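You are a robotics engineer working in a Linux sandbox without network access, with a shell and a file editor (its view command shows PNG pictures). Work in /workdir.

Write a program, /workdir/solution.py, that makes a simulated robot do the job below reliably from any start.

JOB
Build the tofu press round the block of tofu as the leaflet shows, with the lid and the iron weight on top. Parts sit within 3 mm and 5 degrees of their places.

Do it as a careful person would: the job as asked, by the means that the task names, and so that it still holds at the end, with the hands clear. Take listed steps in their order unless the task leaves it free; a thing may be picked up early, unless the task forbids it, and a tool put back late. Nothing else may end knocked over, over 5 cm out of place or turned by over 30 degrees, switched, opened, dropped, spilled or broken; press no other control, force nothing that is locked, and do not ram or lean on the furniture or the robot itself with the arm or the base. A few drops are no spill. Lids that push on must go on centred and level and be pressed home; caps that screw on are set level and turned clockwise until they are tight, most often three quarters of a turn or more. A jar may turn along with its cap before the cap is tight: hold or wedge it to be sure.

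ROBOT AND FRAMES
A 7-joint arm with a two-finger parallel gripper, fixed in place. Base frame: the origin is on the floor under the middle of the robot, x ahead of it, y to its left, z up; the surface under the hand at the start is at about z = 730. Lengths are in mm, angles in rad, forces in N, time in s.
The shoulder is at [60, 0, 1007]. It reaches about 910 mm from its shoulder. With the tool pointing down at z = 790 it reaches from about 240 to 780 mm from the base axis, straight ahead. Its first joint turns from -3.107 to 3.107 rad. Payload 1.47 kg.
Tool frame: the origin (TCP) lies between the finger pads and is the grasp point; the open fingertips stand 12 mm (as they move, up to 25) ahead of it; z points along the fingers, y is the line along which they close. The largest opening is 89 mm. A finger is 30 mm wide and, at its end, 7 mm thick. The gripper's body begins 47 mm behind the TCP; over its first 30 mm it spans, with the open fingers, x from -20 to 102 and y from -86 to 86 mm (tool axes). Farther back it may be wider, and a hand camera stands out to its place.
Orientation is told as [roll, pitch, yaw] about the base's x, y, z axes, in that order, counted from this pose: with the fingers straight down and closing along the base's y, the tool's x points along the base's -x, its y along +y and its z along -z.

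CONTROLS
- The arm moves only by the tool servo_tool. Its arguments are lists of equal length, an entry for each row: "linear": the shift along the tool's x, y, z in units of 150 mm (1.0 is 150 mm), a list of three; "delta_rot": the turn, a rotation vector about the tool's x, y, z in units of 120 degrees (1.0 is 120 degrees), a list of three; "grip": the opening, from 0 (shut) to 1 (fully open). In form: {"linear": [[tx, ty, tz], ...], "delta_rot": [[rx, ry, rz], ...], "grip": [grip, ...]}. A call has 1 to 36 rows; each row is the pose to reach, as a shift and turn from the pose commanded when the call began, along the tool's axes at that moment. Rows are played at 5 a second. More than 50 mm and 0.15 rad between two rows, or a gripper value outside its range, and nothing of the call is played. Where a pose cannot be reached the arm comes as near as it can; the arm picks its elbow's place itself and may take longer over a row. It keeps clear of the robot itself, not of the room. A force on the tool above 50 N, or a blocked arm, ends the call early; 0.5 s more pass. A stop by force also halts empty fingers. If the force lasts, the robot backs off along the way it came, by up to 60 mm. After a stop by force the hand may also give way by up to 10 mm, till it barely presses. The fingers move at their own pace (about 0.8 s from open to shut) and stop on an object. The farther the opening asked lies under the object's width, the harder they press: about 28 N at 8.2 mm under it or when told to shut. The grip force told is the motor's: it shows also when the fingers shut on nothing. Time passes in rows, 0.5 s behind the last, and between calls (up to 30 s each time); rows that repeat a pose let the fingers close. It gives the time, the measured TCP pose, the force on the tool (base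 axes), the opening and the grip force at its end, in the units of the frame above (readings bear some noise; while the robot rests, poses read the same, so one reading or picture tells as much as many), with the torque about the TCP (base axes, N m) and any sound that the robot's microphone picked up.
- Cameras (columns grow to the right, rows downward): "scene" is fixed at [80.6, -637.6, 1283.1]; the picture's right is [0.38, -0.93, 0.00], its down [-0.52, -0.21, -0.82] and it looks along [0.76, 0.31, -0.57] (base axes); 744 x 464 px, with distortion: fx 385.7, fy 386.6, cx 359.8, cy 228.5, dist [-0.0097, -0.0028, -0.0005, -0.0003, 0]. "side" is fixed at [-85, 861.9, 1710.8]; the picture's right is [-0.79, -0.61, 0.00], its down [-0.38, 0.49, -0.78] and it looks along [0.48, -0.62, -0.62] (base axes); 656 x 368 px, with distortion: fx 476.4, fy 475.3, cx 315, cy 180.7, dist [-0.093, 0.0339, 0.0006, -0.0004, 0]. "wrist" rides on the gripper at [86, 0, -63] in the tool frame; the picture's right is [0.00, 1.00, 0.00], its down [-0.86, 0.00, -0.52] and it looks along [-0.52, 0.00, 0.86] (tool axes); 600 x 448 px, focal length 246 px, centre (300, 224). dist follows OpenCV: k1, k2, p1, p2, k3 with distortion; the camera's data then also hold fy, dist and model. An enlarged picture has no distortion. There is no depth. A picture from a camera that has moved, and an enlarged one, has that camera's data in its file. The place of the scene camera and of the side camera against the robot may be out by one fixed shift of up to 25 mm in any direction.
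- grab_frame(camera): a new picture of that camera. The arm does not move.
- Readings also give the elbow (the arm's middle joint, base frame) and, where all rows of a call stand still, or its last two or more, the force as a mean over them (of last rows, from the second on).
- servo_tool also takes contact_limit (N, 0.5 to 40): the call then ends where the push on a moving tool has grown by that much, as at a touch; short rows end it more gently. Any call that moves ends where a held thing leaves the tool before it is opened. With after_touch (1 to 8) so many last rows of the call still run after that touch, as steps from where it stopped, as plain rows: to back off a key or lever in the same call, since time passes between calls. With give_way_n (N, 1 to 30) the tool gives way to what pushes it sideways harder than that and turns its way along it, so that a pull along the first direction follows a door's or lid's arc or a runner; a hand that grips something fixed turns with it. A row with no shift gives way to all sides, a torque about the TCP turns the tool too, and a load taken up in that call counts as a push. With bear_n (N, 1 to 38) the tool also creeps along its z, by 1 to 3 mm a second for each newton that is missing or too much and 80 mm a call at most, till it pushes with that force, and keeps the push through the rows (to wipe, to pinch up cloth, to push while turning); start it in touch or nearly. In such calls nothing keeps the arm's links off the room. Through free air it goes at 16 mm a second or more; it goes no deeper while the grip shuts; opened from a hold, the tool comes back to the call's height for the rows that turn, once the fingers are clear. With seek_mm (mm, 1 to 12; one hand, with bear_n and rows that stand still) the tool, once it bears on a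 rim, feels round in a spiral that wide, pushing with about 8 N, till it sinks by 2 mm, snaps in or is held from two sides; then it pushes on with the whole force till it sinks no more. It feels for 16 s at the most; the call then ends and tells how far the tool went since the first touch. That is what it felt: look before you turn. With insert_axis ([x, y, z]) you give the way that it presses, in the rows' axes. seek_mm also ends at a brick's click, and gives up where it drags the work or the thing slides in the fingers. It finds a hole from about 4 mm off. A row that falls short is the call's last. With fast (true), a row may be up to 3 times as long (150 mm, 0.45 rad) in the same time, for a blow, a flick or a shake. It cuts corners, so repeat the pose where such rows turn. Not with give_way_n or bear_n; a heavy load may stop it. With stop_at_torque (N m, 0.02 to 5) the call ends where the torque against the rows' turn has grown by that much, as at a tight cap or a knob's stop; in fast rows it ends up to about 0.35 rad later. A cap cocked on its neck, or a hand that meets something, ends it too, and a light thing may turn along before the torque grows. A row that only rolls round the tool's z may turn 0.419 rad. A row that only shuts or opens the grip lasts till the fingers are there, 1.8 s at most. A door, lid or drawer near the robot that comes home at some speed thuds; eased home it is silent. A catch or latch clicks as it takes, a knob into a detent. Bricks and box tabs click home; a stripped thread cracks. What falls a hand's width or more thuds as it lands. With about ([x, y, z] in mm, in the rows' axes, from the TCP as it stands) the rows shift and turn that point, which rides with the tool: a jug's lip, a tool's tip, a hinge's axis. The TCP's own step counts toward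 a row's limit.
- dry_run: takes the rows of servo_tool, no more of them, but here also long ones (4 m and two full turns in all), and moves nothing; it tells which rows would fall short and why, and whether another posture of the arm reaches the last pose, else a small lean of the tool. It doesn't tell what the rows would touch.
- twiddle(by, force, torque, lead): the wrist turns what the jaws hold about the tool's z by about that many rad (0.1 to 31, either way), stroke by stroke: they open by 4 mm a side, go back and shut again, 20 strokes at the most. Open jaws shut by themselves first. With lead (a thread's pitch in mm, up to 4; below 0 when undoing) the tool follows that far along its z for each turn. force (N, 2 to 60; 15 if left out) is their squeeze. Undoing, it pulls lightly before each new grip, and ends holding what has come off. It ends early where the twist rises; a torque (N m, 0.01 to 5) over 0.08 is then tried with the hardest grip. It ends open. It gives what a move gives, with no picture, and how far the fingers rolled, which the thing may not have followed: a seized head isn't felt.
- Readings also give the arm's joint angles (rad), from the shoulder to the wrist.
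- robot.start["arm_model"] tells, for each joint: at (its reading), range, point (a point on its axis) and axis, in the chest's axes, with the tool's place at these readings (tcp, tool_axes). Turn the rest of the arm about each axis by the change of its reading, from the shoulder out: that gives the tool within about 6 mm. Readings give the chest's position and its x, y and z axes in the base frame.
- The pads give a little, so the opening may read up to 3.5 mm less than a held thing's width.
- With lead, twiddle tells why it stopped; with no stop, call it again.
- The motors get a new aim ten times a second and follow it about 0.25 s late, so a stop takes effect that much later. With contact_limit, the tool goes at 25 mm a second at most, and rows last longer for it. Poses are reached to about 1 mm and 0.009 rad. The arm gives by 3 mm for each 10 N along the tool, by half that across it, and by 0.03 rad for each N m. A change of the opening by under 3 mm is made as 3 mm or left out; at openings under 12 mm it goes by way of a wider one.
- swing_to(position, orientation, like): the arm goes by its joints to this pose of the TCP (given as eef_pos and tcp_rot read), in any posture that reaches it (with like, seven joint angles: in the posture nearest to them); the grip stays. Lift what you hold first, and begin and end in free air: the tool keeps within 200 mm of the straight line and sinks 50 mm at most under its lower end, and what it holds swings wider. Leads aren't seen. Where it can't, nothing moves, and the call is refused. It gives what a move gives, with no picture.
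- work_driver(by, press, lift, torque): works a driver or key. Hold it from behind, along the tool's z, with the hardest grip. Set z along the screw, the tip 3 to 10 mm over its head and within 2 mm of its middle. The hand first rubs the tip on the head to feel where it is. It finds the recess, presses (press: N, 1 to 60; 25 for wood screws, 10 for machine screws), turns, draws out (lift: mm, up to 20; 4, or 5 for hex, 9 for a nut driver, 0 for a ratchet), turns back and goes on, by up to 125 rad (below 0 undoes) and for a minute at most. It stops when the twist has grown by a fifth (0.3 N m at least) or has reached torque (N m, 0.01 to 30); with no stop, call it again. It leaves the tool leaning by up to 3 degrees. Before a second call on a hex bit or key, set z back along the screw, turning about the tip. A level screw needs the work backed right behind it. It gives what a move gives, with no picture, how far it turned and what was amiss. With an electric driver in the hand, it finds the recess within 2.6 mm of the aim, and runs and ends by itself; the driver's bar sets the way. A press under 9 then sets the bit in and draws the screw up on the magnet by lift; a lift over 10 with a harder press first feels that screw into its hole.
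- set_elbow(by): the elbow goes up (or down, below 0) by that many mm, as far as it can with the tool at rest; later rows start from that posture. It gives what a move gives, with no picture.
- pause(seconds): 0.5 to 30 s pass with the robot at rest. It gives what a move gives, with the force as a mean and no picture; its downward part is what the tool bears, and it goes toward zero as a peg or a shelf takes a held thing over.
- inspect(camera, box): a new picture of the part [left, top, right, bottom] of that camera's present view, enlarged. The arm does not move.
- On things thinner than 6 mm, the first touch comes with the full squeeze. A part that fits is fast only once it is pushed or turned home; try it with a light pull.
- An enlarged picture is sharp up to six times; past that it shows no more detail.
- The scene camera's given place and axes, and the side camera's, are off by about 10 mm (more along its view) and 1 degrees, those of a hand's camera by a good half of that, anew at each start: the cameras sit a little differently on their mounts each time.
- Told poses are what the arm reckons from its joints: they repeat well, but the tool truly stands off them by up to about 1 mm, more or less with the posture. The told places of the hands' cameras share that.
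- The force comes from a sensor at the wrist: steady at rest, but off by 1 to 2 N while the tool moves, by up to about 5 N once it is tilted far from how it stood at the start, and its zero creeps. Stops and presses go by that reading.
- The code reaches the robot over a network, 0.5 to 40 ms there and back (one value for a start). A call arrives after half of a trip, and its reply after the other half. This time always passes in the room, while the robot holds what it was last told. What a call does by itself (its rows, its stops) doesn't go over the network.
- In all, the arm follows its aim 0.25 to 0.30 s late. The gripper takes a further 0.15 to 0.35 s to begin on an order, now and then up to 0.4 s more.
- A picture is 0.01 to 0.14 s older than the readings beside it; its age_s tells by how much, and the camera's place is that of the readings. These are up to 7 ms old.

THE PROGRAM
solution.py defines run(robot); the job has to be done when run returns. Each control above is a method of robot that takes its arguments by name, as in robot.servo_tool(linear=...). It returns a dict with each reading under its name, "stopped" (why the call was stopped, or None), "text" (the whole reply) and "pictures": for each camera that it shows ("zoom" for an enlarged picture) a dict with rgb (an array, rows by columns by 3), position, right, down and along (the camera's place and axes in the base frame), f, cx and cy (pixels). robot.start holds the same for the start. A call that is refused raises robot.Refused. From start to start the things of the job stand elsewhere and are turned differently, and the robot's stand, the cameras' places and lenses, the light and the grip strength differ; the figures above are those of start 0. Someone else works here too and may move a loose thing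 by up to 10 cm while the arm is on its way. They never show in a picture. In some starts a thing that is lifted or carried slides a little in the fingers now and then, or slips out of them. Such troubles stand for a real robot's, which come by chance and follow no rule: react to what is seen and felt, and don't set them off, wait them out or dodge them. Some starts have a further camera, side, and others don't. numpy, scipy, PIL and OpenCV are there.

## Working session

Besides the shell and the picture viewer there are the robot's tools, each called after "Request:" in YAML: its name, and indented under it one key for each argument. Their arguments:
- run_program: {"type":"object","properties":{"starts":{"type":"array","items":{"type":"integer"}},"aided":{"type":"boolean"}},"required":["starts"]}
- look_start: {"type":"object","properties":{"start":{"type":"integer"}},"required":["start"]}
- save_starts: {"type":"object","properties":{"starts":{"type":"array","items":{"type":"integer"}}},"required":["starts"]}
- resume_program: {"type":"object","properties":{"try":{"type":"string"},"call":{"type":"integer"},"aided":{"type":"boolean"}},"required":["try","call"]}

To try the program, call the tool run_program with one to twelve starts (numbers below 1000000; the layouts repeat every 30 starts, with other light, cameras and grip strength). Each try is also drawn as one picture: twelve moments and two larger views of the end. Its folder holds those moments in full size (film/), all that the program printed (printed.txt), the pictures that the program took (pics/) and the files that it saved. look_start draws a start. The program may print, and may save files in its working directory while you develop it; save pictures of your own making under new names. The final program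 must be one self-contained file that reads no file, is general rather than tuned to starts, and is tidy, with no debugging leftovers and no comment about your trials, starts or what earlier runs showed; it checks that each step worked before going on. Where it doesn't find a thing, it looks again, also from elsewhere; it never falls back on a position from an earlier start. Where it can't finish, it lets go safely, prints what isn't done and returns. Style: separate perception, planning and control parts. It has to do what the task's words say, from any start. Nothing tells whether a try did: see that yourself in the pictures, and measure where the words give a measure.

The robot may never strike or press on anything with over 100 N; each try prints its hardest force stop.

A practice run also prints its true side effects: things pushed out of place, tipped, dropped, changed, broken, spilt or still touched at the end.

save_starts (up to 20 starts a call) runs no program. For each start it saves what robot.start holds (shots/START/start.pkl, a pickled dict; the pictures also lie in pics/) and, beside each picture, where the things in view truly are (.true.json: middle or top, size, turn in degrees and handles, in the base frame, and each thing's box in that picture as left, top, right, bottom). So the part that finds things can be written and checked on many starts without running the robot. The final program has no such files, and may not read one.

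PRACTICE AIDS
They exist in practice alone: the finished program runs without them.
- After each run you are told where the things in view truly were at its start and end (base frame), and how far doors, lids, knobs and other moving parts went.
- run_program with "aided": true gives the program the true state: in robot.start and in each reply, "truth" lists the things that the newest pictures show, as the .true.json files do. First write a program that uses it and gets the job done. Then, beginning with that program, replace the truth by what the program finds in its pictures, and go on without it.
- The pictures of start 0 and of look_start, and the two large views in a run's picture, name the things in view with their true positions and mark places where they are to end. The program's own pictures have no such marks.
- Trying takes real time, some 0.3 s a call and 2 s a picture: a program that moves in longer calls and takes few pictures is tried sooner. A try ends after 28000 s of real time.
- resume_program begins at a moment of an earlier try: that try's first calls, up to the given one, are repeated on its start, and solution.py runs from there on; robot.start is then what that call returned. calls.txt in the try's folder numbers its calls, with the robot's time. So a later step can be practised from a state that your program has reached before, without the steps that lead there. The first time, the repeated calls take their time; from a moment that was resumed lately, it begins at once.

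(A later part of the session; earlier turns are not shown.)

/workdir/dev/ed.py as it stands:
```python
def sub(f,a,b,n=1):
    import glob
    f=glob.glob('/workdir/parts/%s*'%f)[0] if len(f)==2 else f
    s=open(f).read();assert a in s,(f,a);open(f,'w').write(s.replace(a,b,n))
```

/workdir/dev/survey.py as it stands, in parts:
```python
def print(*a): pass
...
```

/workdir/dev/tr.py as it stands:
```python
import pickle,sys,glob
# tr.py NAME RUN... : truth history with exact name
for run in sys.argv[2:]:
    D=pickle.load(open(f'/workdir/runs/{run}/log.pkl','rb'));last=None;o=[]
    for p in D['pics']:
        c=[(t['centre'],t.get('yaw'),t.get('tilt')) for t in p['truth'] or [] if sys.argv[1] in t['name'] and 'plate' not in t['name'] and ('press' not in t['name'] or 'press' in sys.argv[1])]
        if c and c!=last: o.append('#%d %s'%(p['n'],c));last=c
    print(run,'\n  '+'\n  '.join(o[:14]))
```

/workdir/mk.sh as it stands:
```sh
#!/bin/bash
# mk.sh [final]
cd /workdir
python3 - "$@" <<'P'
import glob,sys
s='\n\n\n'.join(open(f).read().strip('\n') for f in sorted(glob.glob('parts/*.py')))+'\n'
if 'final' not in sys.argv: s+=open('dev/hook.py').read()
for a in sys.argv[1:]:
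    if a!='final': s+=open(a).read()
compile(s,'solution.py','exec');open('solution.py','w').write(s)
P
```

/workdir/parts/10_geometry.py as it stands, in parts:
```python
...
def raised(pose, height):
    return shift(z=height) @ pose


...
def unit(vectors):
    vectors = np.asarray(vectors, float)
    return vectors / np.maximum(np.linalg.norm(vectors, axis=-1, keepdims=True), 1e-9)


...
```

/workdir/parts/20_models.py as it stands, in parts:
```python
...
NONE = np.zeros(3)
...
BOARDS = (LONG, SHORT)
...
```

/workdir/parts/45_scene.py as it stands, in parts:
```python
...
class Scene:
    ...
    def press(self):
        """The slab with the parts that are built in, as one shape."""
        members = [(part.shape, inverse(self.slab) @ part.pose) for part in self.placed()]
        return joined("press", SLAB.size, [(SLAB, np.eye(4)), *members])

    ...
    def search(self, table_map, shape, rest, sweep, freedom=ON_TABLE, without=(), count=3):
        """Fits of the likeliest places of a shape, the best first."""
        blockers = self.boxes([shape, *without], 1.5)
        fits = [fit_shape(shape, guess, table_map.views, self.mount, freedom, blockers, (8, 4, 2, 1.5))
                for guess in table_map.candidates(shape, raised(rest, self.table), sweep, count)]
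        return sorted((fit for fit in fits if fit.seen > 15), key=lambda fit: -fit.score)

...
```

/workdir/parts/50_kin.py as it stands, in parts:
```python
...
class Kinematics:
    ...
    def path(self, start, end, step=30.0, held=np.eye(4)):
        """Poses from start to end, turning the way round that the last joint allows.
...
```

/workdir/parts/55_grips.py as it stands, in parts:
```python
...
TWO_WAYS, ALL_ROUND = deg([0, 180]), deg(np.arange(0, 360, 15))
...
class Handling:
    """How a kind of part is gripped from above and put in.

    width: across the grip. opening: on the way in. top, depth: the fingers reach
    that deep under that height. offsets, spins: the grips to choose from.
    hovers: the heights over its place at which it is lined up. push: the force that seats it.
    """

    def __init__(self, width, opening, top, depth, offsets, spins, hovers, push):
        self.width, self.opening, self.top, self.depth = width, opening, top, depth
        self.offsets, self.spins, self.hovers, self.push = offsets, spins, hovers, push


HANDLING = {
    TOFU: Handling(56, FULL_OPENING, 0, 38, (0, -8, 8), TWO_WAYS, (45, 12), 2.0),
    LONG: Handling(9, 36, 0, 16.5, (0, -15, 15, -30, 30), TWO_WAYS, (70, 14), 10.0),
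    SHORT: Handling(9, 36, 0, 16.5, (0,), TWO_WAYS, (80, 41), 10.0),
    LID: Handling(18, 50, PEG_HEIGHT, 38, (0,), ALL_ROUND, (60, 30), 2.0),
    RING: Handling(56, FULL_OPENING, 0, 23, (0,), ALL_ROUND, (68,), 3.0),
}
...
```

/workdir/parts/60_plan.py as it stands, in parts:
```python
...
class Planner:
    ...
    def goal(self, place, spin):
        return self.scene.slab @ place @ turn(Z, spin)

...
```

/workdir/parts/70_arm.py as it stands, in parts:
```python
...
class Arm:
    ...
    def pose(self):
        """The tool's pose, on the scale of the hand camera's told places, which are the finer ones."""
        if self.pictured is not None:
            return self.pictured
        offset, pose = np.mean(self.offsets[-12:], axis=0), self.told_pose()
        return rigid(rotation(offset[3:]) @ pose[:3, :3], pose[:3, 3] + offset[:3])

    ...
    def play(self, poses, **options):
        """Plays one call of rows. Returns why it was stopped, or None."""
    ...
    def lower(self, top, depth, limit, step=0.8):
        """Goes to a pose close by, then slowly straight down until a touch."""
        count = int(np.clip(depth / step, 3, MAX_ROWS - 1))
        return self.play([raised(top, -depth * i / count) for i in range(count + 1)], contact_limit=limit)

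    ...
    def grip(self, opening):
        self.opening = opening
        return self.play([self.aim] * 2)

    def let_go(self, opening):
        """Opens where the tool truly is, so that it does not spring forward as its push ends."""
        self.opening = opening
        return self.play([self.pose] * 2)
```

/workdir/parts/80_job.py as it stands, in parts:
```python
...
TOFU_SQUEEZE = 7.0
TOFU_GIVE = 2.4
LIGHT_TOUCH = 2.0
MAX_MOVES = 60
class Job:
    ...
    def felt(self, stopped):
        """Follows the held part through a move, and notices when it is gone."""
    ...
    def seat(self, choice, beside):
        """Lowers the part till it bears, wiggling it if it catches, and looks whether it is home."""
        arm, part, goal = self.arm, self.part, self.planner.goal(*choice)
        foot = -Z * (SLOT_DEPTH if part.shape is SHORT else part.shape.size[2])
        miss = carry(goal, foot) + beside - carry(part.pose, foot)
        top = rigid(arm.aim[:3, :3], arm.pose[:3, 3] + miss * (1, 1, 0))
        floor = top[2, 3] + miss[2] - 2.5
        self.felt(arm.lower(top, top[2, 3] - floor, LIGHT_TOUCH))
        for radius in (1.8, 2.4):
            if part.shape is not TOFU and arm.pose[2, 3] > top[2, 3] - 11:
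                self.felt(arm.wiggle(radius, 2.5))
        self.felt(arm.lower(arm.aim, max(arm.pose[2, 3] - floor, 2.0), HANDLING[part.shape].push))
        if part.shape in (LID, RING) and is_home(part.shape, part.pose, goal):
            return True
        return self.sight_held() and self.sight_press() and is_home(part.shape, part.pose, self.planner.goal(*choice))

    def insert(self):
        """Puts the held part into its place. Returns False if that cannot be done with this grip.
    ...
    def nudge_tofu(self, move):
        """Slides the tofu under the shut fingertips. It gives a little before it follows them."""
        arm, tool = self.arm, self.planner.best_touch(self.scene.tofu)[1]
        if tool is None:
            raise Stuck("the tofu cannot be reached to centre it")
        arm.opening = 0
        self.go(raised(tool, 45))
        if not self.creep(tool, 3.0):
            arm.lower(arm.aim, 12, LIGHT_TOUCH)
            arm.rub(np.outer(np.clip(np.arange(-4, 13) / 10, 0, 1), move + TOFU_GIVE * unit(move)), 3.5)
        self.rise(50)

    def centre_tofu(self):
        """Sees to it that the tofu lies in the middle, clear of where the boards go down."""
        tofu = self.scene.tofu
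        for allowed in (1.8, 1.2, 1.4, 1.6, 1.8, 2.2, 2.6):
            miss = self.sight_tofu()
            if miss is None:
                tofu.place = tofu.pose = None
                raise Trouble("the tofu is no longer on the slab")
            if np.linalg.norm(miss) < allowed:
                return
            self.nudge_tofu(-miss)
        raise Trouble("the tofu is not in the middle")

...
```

Request:
run_program:
  starts: [1,2,3,12,13,14]
  aided: true

```text
start 1: the program ran to its end; ended at 453 s after 280 calls; force stops 0; side effects: none; picture: runs/036_start1/film.png
truly, at the start (base frame, mm): grooved stone slab middle [467.0, 138.0, 743.0], turned -108.0 degrees; firm tofu block middle [441.0, -81.0, 762.0], turned 147.0 degrees; long mould board middle [535.0, 436.0, 777.0], turned -61.0 degrees; short mould board middle [443.0, 386.0, 773.0], turned -61.0 degrees; long mould board middle [580.0, 461.0, 777.0], turned -61.0 degrees; short mould board middle [489.0, 411.0, 773.0], turned -61.0 degrees; pressing lid middle [751.0, -153.0, 765.0], turned 135.0 degrees; iron ring weight middle [657.0, 183.0, 745.0], turned -49.0 degrees; blue tofu plate middle [498.0, -111.0, 734.0], turned -87.0 degrees
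truly, at the end (base frame, mm): grooved stone slab middle [467.0, 138.0, 743.0], turned -108.0 degrees; firm tofu block middle [469.0, 138.0, 780.0], turned -108.0 degrees; long mould board middle [502.0, 126.0, 787.0], turned -108.0 degrees; short mould board middle [488.0, 198.0, 791.0], turned 161.0 degrees; long mould board middle [433.0, 150.0, 787.0], turned -109.0 degrees; short mould board middle [447.0, 79.0, 791.0], turned 161.0 degrees; pressing lid middle [468.0, 138.0, 839.0], turned 71.0 degrees; iron ring weight middle [468.0, 138.0, 831.0], turned -91.0 degrees; blue tofu plate middle [499.0, -111.0, 734.0], turned -87.0 degrees; board holder middle [512.0, 423.0, 740.0], turned -61.0 degrees
Done: the press is built, with the lid and the weight on top.

start 2: the program ran to its end; ended at 430 s after 276 calls; force stops 0; side effects: none; picture: runs/036_start2/film.png
truly, at the start (base frame, mm): grooved stone slab middle [513.0, 75.0, 743.0], turned -27.0 degrees; firm tofu block middle [410.0, -113.0, 763.0], turned 116.0 degrees; long mould board middle [617.0, 339.0, 777.0], turned -93.0 degrees; short mould board middle [514.0, 345.0, 773.0], turned -93.0 degrees; long mould board middle [669.0, 336.0, 777.0], turned -93.0 degrees; short mould board middle [566.0, 342.0, 773.0], turned -93.0 degrees; pressing lid middle [748.0, -180.0, 765.0], turned 85.0 degrees; iron ring weight middle [716.0, 55.0, 745.0], turned -75.0 degrees; board holder middle [592.0, 341.0, 740.0], turned -93.0 degrees
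truly, at the end (base frame, mm): grooved stone slab middle [513.0, 75.0, 743.0], turned -27.0 degrees; firm tofu block middle [515.0, 75.0, 780.0], turned 153.0 degrees; long mould board middle [530.0, 107.0, 787.0], turned 153.0 degrees; short mould board middle [570.0, 46.0, 791.0], turned -117.0 degrees; long mould board middle [497.0, 42.0, 787.0], turned 153.0 degrees; short mould board middle [459.0, 103.0, 791.0], turned -117.0 degrees; pressing lid middle [515.0, 75.0, 839.0], turned 152.0 degrees; iron ring weight middle [515.0, 75.0, 831.0], turned -15.0 degrees; blue tofu plate middle [454.0, -153.0, 734.0], turned -98.0 degrees; board holder middle [589.0, 341.0, 740.0], turned -94.0 degrees; leaflet middle [923.0, 55.0, 863.0], turned -96.0 degrees
Done: the press is built, with the lid and the weight on top.

start 3: the program ran to its end; ended at 452 s after 293 calls; force stops 0; side effects: none; picture: runs/036_start3/film.png
truly, at the start (base frame, mm): grooved stone slab middle [511.0, -15.0, 743.0], turned 173.0 degrees; firm tofu block middle [746.0, 31.0, 754.0], turned 111.0 degrees; long mould board middle [637.0, 244.0, 777.0], turned -115.0 degrees; short mould board middle [542.0, 287.0, 773.0], turned -115.0 degrees; long mould board middle [684.0, 222.0, 777.0], turned -115.0 degrees; short mould board middle [590.0, 266.0, 773.0], turned -115.0 degrees; pressing lid middle [841.0, -354.0, 765.0], turned -172.0 degrees; iron ring weight middle [664.0, -271.0, 745.0], turned 110.0 degrees; board holder middle [613.0, 255.0, 740.0], turned -115.0 degrees
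truly, at the end (base frame, mm): grooved stone slab middle [511.0, -15.0, 743.0], turned 173.0 degrees; firm tofu block middle [512.0, -15.0, 780.0], turned 172.0 degrees; long mould board middle [507.0, -51.0, 787.0], turned 173.0 degrees; short mould board middle [574.0, -23.0, 791.0], turned -97.0 degrees; long mould board middle [517.0, 21.0, 787.0], turned 173.0 degrees; short mould board middle [450.0, -7.0, 791.0], turned -97.0 degrees; pressing lid middle [512.0, -15.0, 839.0], turned 173.0 degrees; iron ring weight middle [512.0, -15.0, 831.0], turned -134.0 degrees; blue tofu plate middle [555.0, -240.0, 734.0], turned -90.0 degrees; board holder middle [615.0, 254.0, 740.0], turned -115.0 degrees; leaflet middle [921.0, -52.0, 863.0], turned -88.0 degrees
Done: the press is built, with the lid and the weight on top.

start 12: the program ran to its end; ended at 491 s after 310 calls; force stops 0; side effects: none; picture: runs/036_start12/film.png
truly, at the start (base frame, mm): grooved stone slab middle [670.0, 34.0, 743.0], turned -6.0 degrees; firm tofu block middle [525.0, -252.0, 759.0], turned 89.0 degrees; long mould board middle [689.0, 245.0, 777.0], turned -79.0 degrees; short mould board middle [587.0, 225.0, 773.0], turned -79.0 degrees; long mould board middle [741.0, 254.0, 777.0], turned -79.0 degrees; short mould board middle [638.0, 235.0, 773.0], turned -79.0 degrees; pressing lid middle [740.0, -202.0, 765.0], turned 10.0 degrees; iron ring weight middle [353.0, -25.0, 745.0], turned 148.0 degrees
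truly, at the end (base frame, mm): grooved stone slab middle [670.0, 34.0, 743.0], turned -6.0 degrees; firm tofu block middle [669.0, 33.0, 780.0], turned 173.0 degrees; long mould board middle [674.0, 70.0, 787.0], turned 174.0 degrees; short mould board middle [732.0, 28.0, 791.0], turned 84.0 degrees; long mould board middle [666.0, -2.0, 787.0], turned 174.0 degrees; short mould board middle [609.0, 41.0, 791.0], turned -96.0 degrees; pressing lid middle [671.0, 34.0, 839.0], turned -6.0 degrees; iron ring weight middle [671.0, 34.0, 831.0], turned -128.0 degrees; leaflet middle [943.0, 58.0, 863.0], turned -91.0 degrees; board holder middle [664.0, 240.0, 740.0], turned -79.0 degrees; blue tofu plate middle [609.0, -238.0, 734.0], turned -89.0 degrees
Trying again: a move was stopped in row 3: the held thing left the tool; the commanded pose is now the measured one.
Done: the press is built, with the lid and the weight on top.

start 13: the program ran to its end; ended at 464 s after 310 calls; force stops 0; side effects: none; picture: runs/036_start13/film.png
truly, at the start (base frame, mm): grooved stone slab middle [574.0, 1.0, 743.0], turned 104.0 degrees; firm tofu block middle [493.0, -263.0, 760.0], turned 154.0 degrees; long mould board middle [621.0, 275.0, 777.0], turned -114.0 degrees; short mould board middle [526.0, 318.0, 773.0], turned -114.0 degrees; long mould board middle [668.0, 254.0, 777.0], turned -114.0 degrees; short mould board middle [573.0, 297.0, 773.0], turned -114.0 degrees; pressing lid middle [747.0, -110.0, 765.0], turned 62.0 degrees; iron ring weight middle [745.0, -303.0, 745.0], turned -85.0 degrees; blue tofu plate middle [585.0, -270.0, 734.0], turned -77.0 degrees
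truly, at the end (base frame, mm): grooved stone slab middle [574.0, 1.0, 743.0], turned 104.0 degrees; firm tofu block middle [574.0, 1.0, 780.0], turned 103.0 degrees; long mould board middle [610.0, 9.0, 787.0], turned 103.0 degrees; short mould board middle [589.0, -60.0, 791.0], turned -167.0 degrees; long mould board middle [539.0, -8.0, 787.0], turned 103.0 degrees; short mould board middle [560.0, 62.0, 791.0], turned -167.0 degrees; pressing lid middle [574.0, 1.0, 839.0], turned 103.0 degrees; iron ring weight middle [574.0, 0.0, 831.0], turned -53.0 degrees; blue tofu plate middle [585.0, -270.0, 734.0], turned -77.0 degrees; board holder middle [597.0, 286.0, 740.0], turned -114.0 degrees; leaflet middle [942.0, 41.0, 863.0], turned -93.0 degrees
Trying again: the ring weight is not where it was.
Done: the press is built, with the lid and the weight on top.

start 14: the program ran to its end; ended at 540 s after 337 calls; force stops 0; side effects: none; picture: runs/036_start14/film.png
truly, at the start (base frame, mm): grooved stone slab middle [494.0, 100.0, 743.0], turned 30.0 degrees; firm tofu block middle [554.0, -172.0, 763.0], turned -39.0 degrees; long mould board middle [665.0, 353.0, 777.0], turned -79.0 degrees; short mould board middle [563.0, 333.0, 773.0], turned -79.0 degrees; long mould board middle [716.0, 364.0, 777.0], turned -79.0 degrees; short mould board middle [614.0, 343.0, 773.0], turned -79.0 degrees; pressing lid middle [750.0, -37.0, 765.0], turned -32.0 degrees; iron ring weight middle [703.0, -188.0, 745.0], turned 48.0 degrees; board holder middle [639.0, 348.0, 740.0], turned -79.0 degrees
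truly, at the end (base frame, mm): grooved stone slab middle [494.0, 100.0, 743.0], turned 30.0 degrees; firm tofu block middle [497.0, 100.0, 780.0], turned 31.0 degrees; long mould board middle [513.0, 69.0, 787.0], turned -150.0 degrees; short mould board middle [550.0, 131.0, 791.0], turned 120.0 degrees; long mould board middle [477.0, 132.0, 787.0], turned -150.0 degrees; short mould board middle [442.0, 69.0, 791.0], turned 120.0 degrees; pressing lid middle [495.0, 100.0, 839.0], turned 30.0 degrees; iron ring weight middle [496.0, 100.0, 831.0], turned 4.0 degrees; blue tofu plate middle [568.0, -122.0, 734.0], turned -91.0 degrees; board holder middle [639.0, 348.0, 740.0], turned -78.0 degrees
Done: the press is built, with the lid and the weight on top.
```

```bash
cd /workdir && for s in 1 2 14; do python3 dev/tr.py tofu 036_start$s | tail -n +6; grep -E "TOFU|^> (seat|nudge)|SNAP" runs/036_start$s/log.txt | tr '\n' ';' | sed 's/  */ /g'; echo; done
```

```text
  #57 [([467.0, 138.0, 793.0], -108.0, 0)]
  #62 [([468.0, 138.0, 780.0], -108.0, 0)]
  #245 [([469.0, 138.0, 780.0], -108.0, 0)]
SNAP 36;> seat tofu;SNAP 68; TOFU [0.23 0.1 0. ] [1. 0.];> seat long board;SNAP 108; TOFU [ 0.86 -0.17 0. ] [1. 0.];> seat long board;SNAP 143; TOFU [ 1.01 -0.41 0. ] [1. 0.];> seat short board;SNAP 178; TOFU [ 0.81 -0.6 0. ] [1. 0.];> seat short board;SNAP 213; TOFU [ 0.86 -0.38 0. ] [1. 0.];> seat lid;SNAP 245;> seat ring weight;
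  #57 [([513.0, 75.0, 793.0], 153.0, 0)]
  #62 [([513.0, 75.0, 780.0], 153.0, 0)]
  #241 [([515.0, 75.0, 780.0], 153.0, 0)]
SNAP 36;> seat tofu;SNAP 68; TOFU [0.02 0.03 0. ] [0. 0.];> seat long board;SNAP 104; TOFU [-0.06 0.06 0. ] [0. 0.];> seat long board;SNAP 139; TOFU [-0.48 0.09 0. ] [0. 0.];> seat short board;SNAP 174; TOFU [-0.62 0.11 0. ] [0. 0.];> seat short board;SNAP 209; TOFU [-0.73 0.11 0. ] [0. 0.];> seat lid;SNAP 241;> seat ring weight;
  #57 [([494.0, 100.0, 825.0], 30.0, 0)]
  #61 [([495.0, 101.0, 792.0], 30.0, 0)]
  #66 [([495.0, 100.0, 780.0], 30.0, 0)]
  #72 [([494.0, 100.0, 780.0], 30.0, 0)]
  #146 [([496.0, 99.0, 780.0], 31.0, 0)]
  #158 [([496.0, 100.0, 780.0], 31.0, 0)]
  #292 [([497.0, 100.0, 780.0], 31.0, 0)]
SNAP 36;> seat tofu;SNAP 72; TOFU [-0.13 -0.09 0. ] [0. 0.];> seat long board;SNAP 109; TOFU [-0.51 -0.23 0. ] [0. 0.];> seat long board;SNAP 146; TOFU [ 0.55 -1.86 0. ] [ 2. -1.];> nudge_tofu long board; TOFU [ 1.06 -1.16 0. ] [2. 0.];> nudge_tofu long board; TOFU [ 1.2 -0.84 0. ] [2. 0.];> nudge_tofu long board; TOFU [ 1.19 -0.55 0. ] [2. 0.];> seat short board;SNAP 210; TOFU [ 0.76 -0.19 0. ] [2. 0.];> seat short board;SNAP 248; TOFU [ 0.69 -0.19 0. ] [2. 0.];> seat lid;SNAP 302;> seat ring weight;
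```

```bash
cd /workdir && ./cl 036_start2 228 242 | cut -c1-170; echo; ./cl 036_start14 126 146 | cut -c1-170; echo; ./cl 036_start14 266 302 | cut -c1-170
```

```text
 #231 r9 cl3.0 t341.5 pos [513.3 73.3 890.7] F [ 0.1 0.2 -0.4] w 17.6 gf 27.9 
 TRUTH pressing lid [514.0, 74.0, 870.0] 153.0 tilt 1
> seat lid
 #235 r36 cl2.0 t350.6 pos [514.6 72.8 860.1] F [-2. -0.2 5.3] w 17.6 gf 27.3 
 #236 r4 cl2.0 t352.1 pos [513.8 72.5 858. ] F [-2.1 -0.1 5.9] w 17.6 gf 27.8 
 HOME seat lid True (-0.46 0.81 -2.55 | 0.07 -0.16 -0.04)
 #237 r2 t353.6 pos [513.5 72.6 857.9] F [-0.4 0. 0. ] w 29.6 gf 0.0 
 #238 r8 cl8.0 t355.7 pos [512.3 70.1 888.6] F [0. 0.1 0.1] w 29.6 gf 0.0 
 #239 r4 t357.1 pos [511.6 70.3 933.5] F [-0.1 0. -0.1] w 29.6 gf 0.0 
> check lid
 TRUTH pressing lid [514.0, 73.0, 839.0] 152.0 tilt 0
 HOME adopt lid True (-0.28 1.75 -1.36 | 0.04 -0.02 -0.37)
SNAP 241
> take ring weight insert w56.0 grasp (0.00 0.00 -1.42 | 0.00 0.00 180.00)(0.00 0.00 0.00 | 0.00 0.00 0.00) spare 66 [716.37 54.37 756.94] yaw 1.38 tilt 0.01
 #242 r10 t375.4 pos [716.1 54.4 875.2] F [-0.1 0.1 -0.3] w 88.8 gf 0.0 

 #128 r7 cl3.0 t202.4 pos [477.5 130.8 901.5] F [ 0.4 0.4 -0.6] w 8.7 gf 27.8 
 TRUTH long mould board [478.0, 132.0, 857.0] -150.0 tilt 0
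 #132 r14 cl3.0 t207.1 pos [477. 131.3 846.9] F [ 0.2 0.3 -0.2] w 8.7 gf 27.6 
 TRUTH long mould board [478.0, 133.0, 802.0] -150.0 tilt 0
> seat long board
 #136 r21 cl2.0 t211.2 pos [477.6 131.1 839.7] F [-0.1 0.1 -0.5] w 8.7 gf 28.0 TOUCH11 
 #137 r24 {'bear_n': 2.5} t216.5 pos [476.5 131.2 832.6] F [-0.4 0.2 1.2] w 8.7 gf 28.4 
 #138 r4 cl10.0 t217.8 pos [476.6 131. 832.5] F [-4.5 -1.8 8.8] w 8.7 gf 28.6 
 TRUTH long mould board [477.0, 133.0, 787.0] -150.0 tilt 0
 HOME seat long board True (0.15 0.04 -0.77 | -0.13 0.22 0.12)
 #142 r2 t220.6 pos [477.4 130.5 830.8] F [0.1 0.3 0.1] w 21.2 gf 0.1 
 #143 r9 cl8.0 t222.9 pos [475.1 129.5 861.2] F [-0.1 0.5 -0.1] w 21.2 gf 0.0 
 #144 r4 t224.2 pos [474.4 129.7 906. ] F [0.1 0.3 0.1] w 21.2 gf 0.1 
> check long board
 HOME adopt long board True (-0.26 0.65 0.14 | -0.02 0.21 0.04)
SNAP 146

 #266 r7 cl3.0 t425.8 pos [495.6 98.9 917.7] F [-0.4 0.5 -0.6] w 18.0 gf 27.9 
 TRUTH pressing lid [496.0, 100.0, 899.0] 27.0 tilt 0
 #270 r3 cl3.0 t428.3 pos [496.3 99.6 918. ] F [-0.1 0.3 -0.5] w 18.0 gf 27.8 
 #274 r8 cl3.0 t431.7 pos [496.6 99.1 888.5] F [-0.1 0.4 -0.4] w 18.0 gf 27.8 
 TRUTH pressing lid [496.0, 100.0, 870.0] 29.0 tilt 2
 #278 r3 cl3.0 t434.2 pos [495.5 98.4 888.4] F [ 0.1 0.4 -0.4] w 18.0 gf 27.7 
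 #282 r3 cl3.0 t436.6 pos [495. 98.1 887.6] F [-0.3 0.4 -0.3] w 18.0 gf 27.8 
> seat lid
 #286 r36 cl2.0 t445.8 pos [495.4 98.7 857.6] F [-1.9 0.5 4.5] w 18.0 gf 27.8 
 #287 r4 cl2.0 t447.8 pos [494.6 98.5 854.8] F [-0.5 0.5 1.5] w 18.0 gf 28.4 TOUCH4 
 HOME seat lid True (0.87 -0.16 -3.36 | 0.10 0.04 0.12)
 #288 r2 t449.1 pos [495.1 98.8 854.5] F [-0.1 0.2 0.3] w 29.6 gf 0.0 
 #289 r9 cl8.0 t451.4 pos [495.1 98.8 884.2] F [0. 0.5 0.1] w 29.6 gf 0.1 
 #290 r4 t452.7 pos [495.6 98.4 929.5] F [ 0. 0.5 -0.4] w 29.6 gf 0.1 
> check lid
 TRUTH pressing lid [495.0, 100.0, 839.0] 30.0 tilt 0
 HOME adopt lid False (-2.34 -0.68 -3.22 | -0.34 -0.77 -0.32)
> views_round lid
 #293 r2 t454.9 pos [495.5 98.3 948.6] F [ 0.1 0.4 -0.4] w 29.6 gf 0.1 
 #294 r18 t459.1 pos [492. 109.5 954.7] F [-0.1 0.5 -0.1] w 13.6 gf 0.1 
 #297 r15 t463.9 pos [485.4 97.6 955.1] F [ 0.2 0.4 -0.1] w 13.6 gf 0.1 
 #300 r15 t468.7 pos [496.7 88.1 954.7] F [0. 0.3 0. ] w 13.6 gf 0.0 
 HOME adopt lid True (-0.83 -0.74 -2.55 | -0.77 -1.54 -0.33)
SNAP 302
> take ring weight insert w56.0 grasp (0.00 0.00 -1.42 | 0.00 0.00 150.00)(0.00 0.00 0.00 | 0.00 0.00 0.00) spare 54 [703.52 -188.04 756.09] yaw 13.56 tilt 0.01
```

```bash
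cd /workdir && for r in runs/036_* runs/033_start{2,4,6,7,8,9,10}; do python3 - $r <<'E'
import re,sys
L=open(sys.argv[1]+'/log.txt').read().split('\n');o=[]
for i,l in enumerate(L):
    m=re.match(r'> take (long|short) board insert w9.0 grasp \((\S+) (\S+) (\S+) \| (\S+) (\S+) (\S+)\)',l)
    if m:
        top=816 if m[1]=='long' else 808;fit=None
        for k in L[i+1:i+30]:
            f=re.search(r'fit\d+ track \w+ board.*?\[\S+ \S+ (\S+)\]',k)
            if f: fit=float(f[1])
            g=re.search(r'rows 2 .*pos \[\s*\S+\s+\S+\s+(\S+)\s*\]',k)
            if g: o.append('%s p%.0f fit%+.1f tcp%+.1f'%(m[1][0],float(m[6]),fit-top,float(g[1])-top-float(m[4])));break
sl=[float(x) for x in re.findall(r'track_press press.*?\[\S+ \S+ (\S+)\]','\n'.join(L))]
cal=re.findall(r'calibrate slab.*?\[\S+ \S+ (\S+)\]','\n'.join(L))
print(sys.argv[1][5:],'cal',cal,'slab %.1f'%(sum(sl)/len(sl)),' | '.join(o))
E
done
```

```text
036_start1 cal ['755.95'] slab 754.9 l p0 fit-0.1 tcp-0.5 | l p0 fit+0.2 tcp+0.5 | s p0 fit-1.9 tcp-2.0 | s p0 fit-1.6 tcp-1.0
036_start12 cal ['755.70'] slab 754.8 l p0 fit-1.5 tcp-1.4 | l p0 fit-1.6 tcp-1.8 | s p0 fit-2.1 tcp-3.9 | s p0 fit-1.9 tcp-2.9
036_start13 cal ['755.83'] slab 755.1 l p0 fit-0.9 tcp-0.7 | l p0 fit-1.1 tcp-0.4 | s p0 fit-1.4 tcp-0.7 | s p0 fit-1.5 tcp-1.3
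036_start14 cal ['754.53'] slab 753.9 l p0 fit-3.0 tcp-2.1 | l p5 fit-2.9 tcp-3.3 | s p0 fit-3.2 tcp-2.9 | s p0 fit-3.0 tcp-3.1
036_start2 cal ['755.78'] slab 754.9 l p0 fit-1.3 tcp-1.3 | l p0 fit-1.1 tcp-1.6 | s p0 fit-1.8 tcp-2.5 | s p0 fit-1.2 tcp-1.1
036_start3 cal ['755.48'] slab 754.6 l p0 fit-1.5 tcp-1.6 | l p0 fit-1.8 tcp-1.9 | s p0 fit-1.8 tcp-1.4 | s p0 fit-1.9 tcp-0.7
033_start2 cal ['755.55'] slab 754.6 l p0 fit-1.5 tcp-1.5 | l p0 fit-1.1 tcp-1.4 | s p0 fit-2.1 tcp-1.9 | s p0 fit-2.0 tcp-1.7 | s p0 fit-9.5 tcp-9.3 | s p0 fit-9.7 tcp-9.5
033_start4 cal ['755.57'] slab 754.7 l p0 fit-1.2 tcp-1.2 | l p0 fit-0.1 tcp-0.4 | s p0 fit-1.6 tcp-2.3 | s p0 fit-1.5 tcp-2.2
033_start6 cal ['755.27'] slab 754.3 l p0 fit-1.7 tcp-0.8 | l p10 fit-1.9 tcp-1.7 | s p0 fit-2.4 tcp-2.2 | s p0 fit-2.2 tcp-1.8
033_start7 cal ['755.88'] slab 754.9 l p0 fit-1.6 tcp-1.8 | l p0 fit-1.7 tcp-2.4 | s p0 fit-1.5 tcp-1.0 | s p0 fit-1.6 tcp-2.0
033_start9 cal ['755.33'] slab 754.7 l p0 fit-1.0 tcp-0.7 | l p0 fit-0.9 tcp-0.1 | s p0 fit-1.6 tcp-1.4 | s p0 fit-1.2 tcp-0.5
033_start10 cal ['755.04'] slab 754.2 l p0 fit-1.9 tcp+0.3 | l p0 fit-1.8 tcp-1.6 | s p0 fit-2.1 tcp+0.8 | s p0 fit-2.1 tcp-1.2Traceback (most recent call last):
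  File "<stdin>", line 11, in <module>
TypeError: unsupported operand type(s) for -: 'NoneType' and 'int'
```

```bash
cd /workdir && python3 - <<'E'
import sys;sys.path.insert(0,'dev')
from ed import sub
sub('55','''    hovers: the heights over its place at which it is lined up. push: the force that seats it.
    """

    def __init__(self, width, opening, top, depth, offsets, spins, hovers, push):''','''    hovers: the heights over its place at which it is lined up. push, overshoot: it is
    seated with that force at most, and aimed that far under its place.
    """

    def __init__(self, width, opening, top, depth, offsets, spins, hovers, push, overshoot):''')
sub('55','self.offsets, self.spins, self.hovers, self.push = offsets, spins, hovers, push','self.offsets, self.spins, self.hovers, self.push, self.overshoot = offsets, spins, hovers, push, overshoot')
sub('55','(45, 12), 2.0)','(45, 12), 2.0, 2.0)')
sub('55','0, 16.5, (0, -15, 15, -30, 30), TWO_WAYS, (70, 14), 10.0)','0, 15.5, (0, -15, 15, -30, 30), TWO_WAYS, (70, 14), 10.0, 1.8)')
sub('55','0, 16.5, (0,), TWO_WAYS, (80, 41), 10.0)','0, 15.5, (0,), TWO_WAYS, (80, 41), 10.0, 1.8)')
sub('55','(60, 30), 2.0)','(60, 30), 2.0, 0.0)')
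sub('55','(68,), 3.0)','(68,), 3.0, 0.5)')
sub('70','''        """Opens where the tool truly is, so that it does not spring forward as its push ends."""
        self.opening = opening
        return self.play([self.pose] * 2)''','''        """Takes the push off before opening, so that the fingers do not spring forward."""
        self.play([raised(self.pose, 0.5)] * 2)
        return self.grip(opening)''')
sub('80','''        arm, part, goal = self.arm, self.part, self.planner.goal(*choice)
''','''        arm, part, goal, handling = self.arm, self.part, self.planner.goal(*choice), HANDLING[self.part.shape]
''')
sub('80','floor = top[2, 3] + miss[2] - 2.5','floor = top[2, 3] + miss[2] - handling.overshoot')
sub('80','''        self.felt(arm.lower(arm.aim, max(arm.pose[2, 3] - floor, 2.0), HANDLING[part.shape].push))
''','''        if part.shape in BOARDS or arm.pose[2, 3] > floor + 3:
            self.felt(arm.lower(arm.aim, max(arm.pose[2, 3] - floor, 1.5), handling.push))
''')
sub('80','''        """Slides the tofu under the shut fingertips. It gives a little before it follows them."""''','''        """Draws the shut fingertips over the tofu's top, so that it slides with them."""''')
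sub('80','move + TOFU_GIVE * unit(move)), 3.5)','move), 3.5)')
sub('80','''        """Sees to it that the tofu lies in the middle, clear of where the boards go down."""
        tofu = self.scene.tofu
        for allowed in (1.8, 1.2, 1.4, 1.6, 1.8, 2.2, 2.6):''','''        """Sees to it that the tofu lies in the middle, clear of where the boards go down.

        It gives a little before it follows the fingers; how much, each nudge tells.
        """
        tofu, give, way = self.scene.tofu, 2.8, NONE
        for allowed in (1.7, 1.2, 1.4, 1.6, 1.8, 2.2, 2.6):''')
sub('80','''            self.nudge_tofu(-miss)
''','''            give, way = np.clip(give - 0.8 * miss @ way, 1.0, 6.0), -unit(miss)
            self.nudge_tofu(give * way - miss)
''')
sub('80','TOFU_GIVE = 2.4\n','')
E
./mk.sh; ./sm 036_start12 036_start13 | cut -c1-140; ./sm 036_start3 | grep take
```

```text
== 036_start12
> survey 
> take tofu insert w56.0 grasp (0.0 0.0 -16.4 | 0.0 0.0 0.0) spare 212 [520.7 -251.1 780.5]
   #46 r10  t93.6 pos [ 524.3 -251.8  797.5] F [-0.3  0.1 -0.2] w 50.4 gf 3.2 stopped in row 3: the held thing left the tool; the commanded 
  HOME seat tofu True (-0.3 0.3 -0.6 | -0.1 0.2 0.0)
> take long board insert w9.0 grasp (0.0 0.0 8.3 | 0.0 0.0 0.0) spare 46 [689.3 245.5 814.8]
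   #98 r24 {'bear_n': 2.5} t169.4 pos [672.6  71.  833. ] F [-1.4 -1.   2.8] w 8.7 gf 22.8  
  HOME seat long board True (-0.5 -0.7 1.1 | -0.1 1.0 0.0)
  HOME adopt long board False (-1.2 -0.3 1.0 | 1.0 2.2 -0.0)
> views_round long board
> take long board insert w9.0 grasp (0.0 0.0 8.3 | 0.0 0.0 0.0)(0.0 -6.8 0.1 | 5.0 0.0 0.0) spare 24 [740.4 255.1 814.8]
  HOME seat long board True (-0.6 -0.1 0.6 | 0.0 0.3 -0.1)
> nudge_tofu long board
   #159 r17 {'bear_n': 3.5} t259.4 pos [668.   35.9 823. ] F [ 0.3 -0.2  2.1] w 0.0 gf 16.8  
> take short board insert w9.0 grasp (0.0 0.0 8.3 | 0.0 0.0 0.0) spare 148 [587.1 226.3 806.8]
  HOME seat short board True (0.7 -0.5 -0.5 | -0.4 -0.0 0.0)
> take short board insert w9.0 grasp (0.0 0.0 8.3 | 0.0 0.0 0.0) spare 98 [638.2 235.9 806.8]
   #225 r24 {'bear_n': 2.5} t361.1 pos [608.5  40.9 845.2] F [-0.2 -0.2 -0.1] w 9.1 gf 23.2  
  HOME seat short board True (-0.0 0.2 -0.4 | 0.1 -0.1 -0.2)
> take lid insert w18.0 grasp (0.0 0.0 45.0 | 0.0 0.0 180.0) spare 16 [739.3 -200.9 740.5]
  HOME seat lid True (0.0 -0.6 -0.3 | -0.0 0.5 -0.1)
> take ring weight insert w56.0 grasp (0.0 0.0 -1.4 | 0.0 0.0 180.0) spare 18 [353.1 -23.6 758.4]
  HOME seat ring weight True (-0.0 -0.3 0.2 | -0.0 -0.0 0.1)
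> views_round ring weight
real 586.016574668884
== 036_start13
> survey 
> take tofu insert w56.0 grasp (0.0 0.0 -16.4 | 0.0 0.0 0.0) spare 215 [489.7 -263.8 782.9]
  HOME seat tofu True (0.4 -0.0 -0.8 | 0.1 0.2 -0.2)
> take long board insert w9.0 grasp (0.0 0.0 8.3 | 0.0 0.0 0.0) spare 97 [620.1 274.7 814.5]
  HOME seat long board True (-0.0 -0.3 -0.0 | -0.0 0.2 -0.0)
> take long board insert w9.0 grasp (0.0 0.0 8.3 | 0.0 0.0 0.0) spare 63 [667.5 253.4 814.5]
  HOME seat long board True (-0.2 -0.8 -0.3 | 0.3 -0.0 -0.0)
> take short board insert w9.0 grasp (0.0 0.0 8.3 | 0.0 0.0 0.0) spare 159 [525.2 317.2 806.5]
   #174 r24 {'bear_n': 2.5} t262.5 pos [588.4 -60.1 840.7] F [-0.6 -0.2 -0.2] w 8.8 gf 28.0  
  HOME seat short board True (0.0 -0.0 -0.1 | 0.5 -0.0 -0.2)
> take short board insert w9.0 grasp (0.0 0.0 8.3 | 0.0 0.0 0.0) spare 130 [572.6 295.9 806.5]
  HOME seat short board True (0.1 -0.2 -0.5 | 0.1 -0.0 0.2)
> take lid insert w18.0 grasp (0.0 0.0 45.0 | 0.0 0.0 90.0) spare 29 [746.1 -111.3 741.0]
  HOME seat lid True (-0.0 -0.3 0.7 | -0.1 -0.0 -0.0)
> take ring weight insert w56.0 grasp (-1.2 0.3 0.5 | -14.3 1.8 164.4) spare 18 [744.2 -304.1 758.2]
! Trouble in take the ring weight is not where it was
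> take_stock ring weight
> views_round ring weight
> take ring weight insert w56.0 grasp (-3.5 2.0 2.1 | -45.3 12.1 143.9) spare 24 [825.9 -306.7 758.1]
  HOME seat ring weight True (-0.0 -0.3 -0.8 | 0.0 0.0 -0.0)
> views_round ring weight
real 556.079059505463
> take tofu insert w56.0 grasp (0.0 0.0 -16.4 | 0.0 0.0 0.0) spare 38 [745.2 32.6 777.0]
> take long board insert w9.0 grasp (0.0 0.0 8.3 | 0.0 0.0 0.0) spare 95 [636.1 245.1 815.1]
> take long board insert w9.0 grasp (0.0 0.0 8.3 | 0.0 0.0 0.0) spare 59 [683.4 223.6 815.1]
> take short board insert w9.0 grasp (0.0 0.0 8.3 | 0.0 0.0 0.0) spare 161 [541.4 288.1 807.1]
> take short board insert w9.0 grasp (0.0 0.0 8.3 | 0.0 0.0 0.0) spare 130 [588.7 266.6 807.1]
> take lid insert w18.0 grasp (-4.4 2.5 46.8 | -57.9 15.5 140.0) spare 17 [841.5 -351.7 740.0]
> take ring weight insert w56.0 grasp (0.0 0.0 -1.4 | 0.0 0.0 150.0) spare 64 [663.0 -270.2 757.5]
```

Request:
run_program:
  starts: [14,15,16,17,19,7]
  aided: true

```text
start 14: the program ran to its end; ended at 484 s after 329 calls; force stops 0; side effects: none; picture: runs/037_start14/film.png
truly, at the start (base frame, mm): grooved stone slab middle [494.0, 100.0, 743.0], turned 30.0 degrees; firm tofu block middle [554.0, -172.0, 763.0], turned -39.0 degrees; long mould board middle [665.0, 353.0, 777.0], turned -79.0 degrees; short mould board middle [563.0, 333.0, 773.0], turned -79.0 degrees; long mould board middle [716.0, 364.0, 777.0], turned -79.0 degrees; short mould board middle [614.0, 343.0, 773.0], turned -79.0 degrees; pressing lid middle [750.0, -37.0, 765.0], turned -32.0 degrees; iron ring weight middle [703.0, -188.0, 745.0], turned 48.0 degrees; board holder middle [639.0, 348.0, 740.0], turned -79.0 degrees
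truly, at the end (base frame, mm): grooved stone slab middle [494.0, 100.0, 743.0], turned 30.0 degrees; firm tofu block middle [494.0, 100.0, 780.0], turned 30.0 degrees; long mould board middle [513.0, 69.0, 787.0], turned -151.0 degrees; short mould board middle [550.0, 131.0, 791.0], turned 119.0 degrees; long mould board middle [477.0, 132.0, 787.0], turned -151.0 degrees; short mould board middle [441.0, 70.0, 791.0], turned 119.0 degrees; pressing lid middle [495.0, 101.0, 839.0], turned 29.0 degrees; iron ring weight middle [496.0, 100.0, 831.0], turned 9.0 degrees; blue tofu plate middle [568.0, -122.0, 734.0], turned -91.0 degrees; board holder middle [639.0, 348.0, 740.0], turned -79.0 degrees
Done: the press is built, with the lid and the weight on top.

start 15: the program ran to its end; ended at 441 s after 284 calls; force stops 0; side effects: none; picture: runs/037_start15/film.png
truly, at the start (base frame, mm): grooved stone slab middle [660.0, -36.0, 743.0], turned -149.0 degrees; firm tofu block middle [403.0, -245.0, 763.0], turned -157.0 degrees; long mould board middle [597.0, 202.0, 777.0], turned -91.0 degrees; short mould board middle [493.0, 204.0, 773.0], turned -91.0 degrees; long mould board middle [649.0, 200.0, 777.0], turned -91.0 degrees; short mould board middle [545.0, 203.0, 773.0], turned -91.0 degrees; pressing lid middle [748.0, -271.0, 765.0], turned 36.0 degrees; iron ring weight middle [578.0, -400.0, 745.0], turned -149.0 degrees; blue tofu plate middle [459.0, -210.0, 734.0], turned -93.0 degrees; board holder middle [571.0, 202.0, 740.0], turned -91.0 degrees
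truly, at the end (base frame, mm): grooved stone slab middle [660.0, -36.0, 743.0], turned -149.0 degrees; firm tofu block middle [660.0, -36.0, 780.0], turned -149.0 degrees; long mould board middle [678.0, -67.0, 787.0], turned -149.0 degrees; short mould board middle [713.0, -4.0, 791.0], turned 121.0 degrees; long mould board middle [641.0, -4.0, 787.0], turned -149.0 degrees; short mould board middle [606.0, -68.0, 791.0], turned 121.0 degrees; pressing lid middle [659.0, -36.0, 839.0], turned 31.0 degrees; iron ring weight middle [659.0, -36.0, 831.0], turned -177.0 degrees; leaflet middle [916.0, 39.0, 863.0], turned -95.0 degrees; board holder middle [572.0, 202.0, 740.0], turned -92.0 degrees; blue tofu plate middle [459.0, -210.0, 734.0], turned -93.0 degrees
Done: the press is built, with the lid and the weight on top.

start 16: the program ran to its end; ended at 447 s after 287 calls; force stops 0; side effects: none; picture: runs/037_start16/film.png
truly, at the start (base frame, mm): grooved stone slab middle [532.0, 133.0, 743.0], turned 14.0 degrees; firm tofu block middle [535.0, -324.0, 754.0], turned 0.0 degrees; long mould board middle [571.0, 433.0, 777.0], turned -71.0 degrees; short mould board middle [473.0, 400.0, 773.0], turned -71.0 degrees; long mould board middle [621.0, 450.0, 777.0], turned -71.0 degrees; short mould board middle [522.0, 417.0, 773.0], turned -71.0 degrees; pressing lid middle [732.0, -130.0, 765.0], turned 165.0 degrees; iron ring weight middle [696.0, -16.0, 745.0], turned -170.0 degrees; blue tofu plate middle [555.0, -90.0, 734.0], turned -90.0 degrees
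truly, at the end (base frame, mm): grooved stone slab middle [532.0, 133.0, 743.0], turned 14.0 degrees; firm tofu block middle [533.0, 134.0, 780.0], turned 15.0 degrees; long mould board middle [542.0, 98.0, 787.0], turned -166.0 degrees; short mould board middle [594.0, 149.0, 791.0], turned -75.0 degrees; long mould board middle [524.0, 169.0, 787.0], turned -166.0 degrees; short mould board middle [473.0, 118.0, 791.0], turned -76.0 degrees; pressing lid middle [533.0, 133.0, 839.0], turned -165.0 degrees; iron ring weight middle [534.0, 134.0, 831.0], turned -70.0 degrees; blue tofu plate middle [555.0, -90.0, 734.0], turned -90.0 degrees; board holder middle [545.0, 424.0, 740.0], turned -71.0 degrees; leaflet middle [940.0, 195.0, 863.0], turned -91.0 degrees
Done: the press is built, with the lid and the weight on top.

start 17: the program ran to its end; ended at 444 s after 287 calls; force stops 0; side effects: none; picture: runs/037_start17/film.png
truly, at the start (base frame, mm): grooved stone slab middle [505.0, 27.0, 743.0], turned 10.0 degrees; firm tofu block middle [336.0, -229.0, 759.0], turned -161.0 degrees; long mould board middle [698.0, 251.0, 777.0], turned -114.0 degrees; short mould board middle [604.0, 294.0, 773.0], turned -114.0 degrees; long mould board middle [746.0, 230.0, 777.0], turned -114.0 degrees; short mould board middle [651.0, 273.0, 773.0], turned -114.0 degrees; pressing lid middle [735.0, -188.0, 765.0], turned 176.0 degrees; iron ring weight middle [813.0, -351.0, 745.0], turned -90.0 degrees; blue tofu plate middle [425.0, -187.0, 734.0], turned -84.0 degrees
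truly, at the end (base frame, mm): grooved stone slab middle [505.0, 27.0, 743.0], turned 10.0 degrees; firm tofu block middle [506.0, 27.0, 780.0], turned -170.0 degrees; long mould board middle [512.0, -9.0, 787.0], turned -170.0 degrees; short mould board middle [568.0, 37.0, 791.0], turned 100.0 degrees; long mould board middle [500.0, 63.0, 787.0], turned -170.0 degrees; short mould board middle [445.0, 16.0, 791.0], turned 100.0 degrees; pressing lid middle [506.0, 27.0, 839.0], turned -170.0 degrees; iron ring weight middle [507.0, 27.0, 831.0], turned -143.0 degrees; blue tofu plate middle [425.0, -187.0, 734.0], turned -84.0 degrees; board holder middle [675.0, 262.0, 740.0], turned -114.0 degrees
Done: the press is built, with the lid and the weight on top.

start 19: the program ran to its end; ended at 574 s after 406 calls; force stops 0; side effects: none; picture: runs/037_start19/film.png
truly, at the start (base frame, mm): grooved stone slab middle [587.0, 53.0, 743.0], turned -132.0 degrees; firm tofu block middle [451.0, -150.0, 760.0], turned -151.0 degrees; long mould board middle [592.0, 324.0, 777.0], turned -118.0 degrees; short mould board middle [500.0, 373.0, 773.0], turned -118.0 degrees; long mould board middle [638.0, 300.0, 777.0], turned -118.0 degrees; short mould board middle [546.0, 348.0, 773.0], turned -118.0 degrees; pressing lid middle [751.0, -281.0, 765.0], turned 39.0 degrees; iron ring weight middle [616.0, -342.0, 745.0], turned 96.0 degrees
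truly, at the end (base frame, mm): grooved stone slab middle [587.0, 53.0, 743.0], turned -132.0 degrees; firm tofu block middle [587.0, 53.0, 780.0], turned -132.0 degrees; long mould board middle [614.0, 28.0, 787.0], turned -132.0 degrees; short mould board middle [630.0, 98.0, 791.0], turned 138.0 degrees; long mould board middle [561.0, 77.0, 787.0], turned -132.0 degrees; short mould board middle [546.0, 6.0, 791.0], turned 137.0 degrees; pressing lid middle [588.0, 52.0, 839.0], turned 48.0 degrees; iron ring weight middle [589.0, 51.0, 831.0], turned 84.0 degrees; blue tofu plate middle [539.0, -178.0, 734.0], turned -83.0 degrees; leaflet middle [923.0, 16.0, 863.0], turned -94.0 degrees; board holder middle [568.0, 336.0, 740.0], turned -118.0 degrees
Done: the press is built, with the lid and the weight on top.

start 7: the program ran to its end; ended at 438 s after 283 calls; force stops 0; side effects: none; picture: runs/037_start7/film.png
truly, at the start (base frame, mm): grooved stone slab middle [549.0, 39.0, 743.0], turned -76.0 degrees; firm tofu block middle [709.0, 92.0, 754.0], turned 87.0 degrees; long mould board middle [511.0, 326.0, 777.0], turned -69.0 degrees; short mould board middle [414.0, 288.0, 773.0], turned -69.0 degrees; long mould board middle [560.0, 345.0, 777.0], turned -69.0 degrees; short mould board middle [463.0, 307.0, 773.0], turned -69.0 degrees; pressing lid middle [718.0, -100.0, 765.0], turned 130.0 degrees; iron ring weight middle [814.0, -256.0, 745.0], turned 171.0 degrees; blue tofu plate middle [555.0, -190.0, 734.0], turned -90.0 degrees
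truly, at the end (base frame, mm): grooved stone slab middle [549.0, 39.0, 743.0], turned -76.0 degrees; firm tofu block middle [549.0, 39.0, 780.0], turned -76.0 degrees; long mould board middle [585.0, 48.0, 787.0], turned 104.0 degrees; short mould board middle [565.0, -22.0, 791.0], turned -166.0 degrees; long mould board middle [514.0, 29.0, 787.0], turned 104.0 degrees; short mould board middle [534.0, 99.0, 791.0], turned -166.0 degrees; pressing lid middle [549.0, 39.0, 839.0], turned 103.0 degrees; iron ring weight middle [549.0, 39.0, 831.0], turned -166.0 degrees; blue tofu plate middle [555.0, -190.0, 734.0], turned -90.0 degrees; board holder middle [487.0, 316.0, 740.0], turned -69.0 degrees; leaflet middle [927.0, 57.0, 863.0], turned -95.0 degrees
Done: the press is built, with the lid and the weight on top.
```

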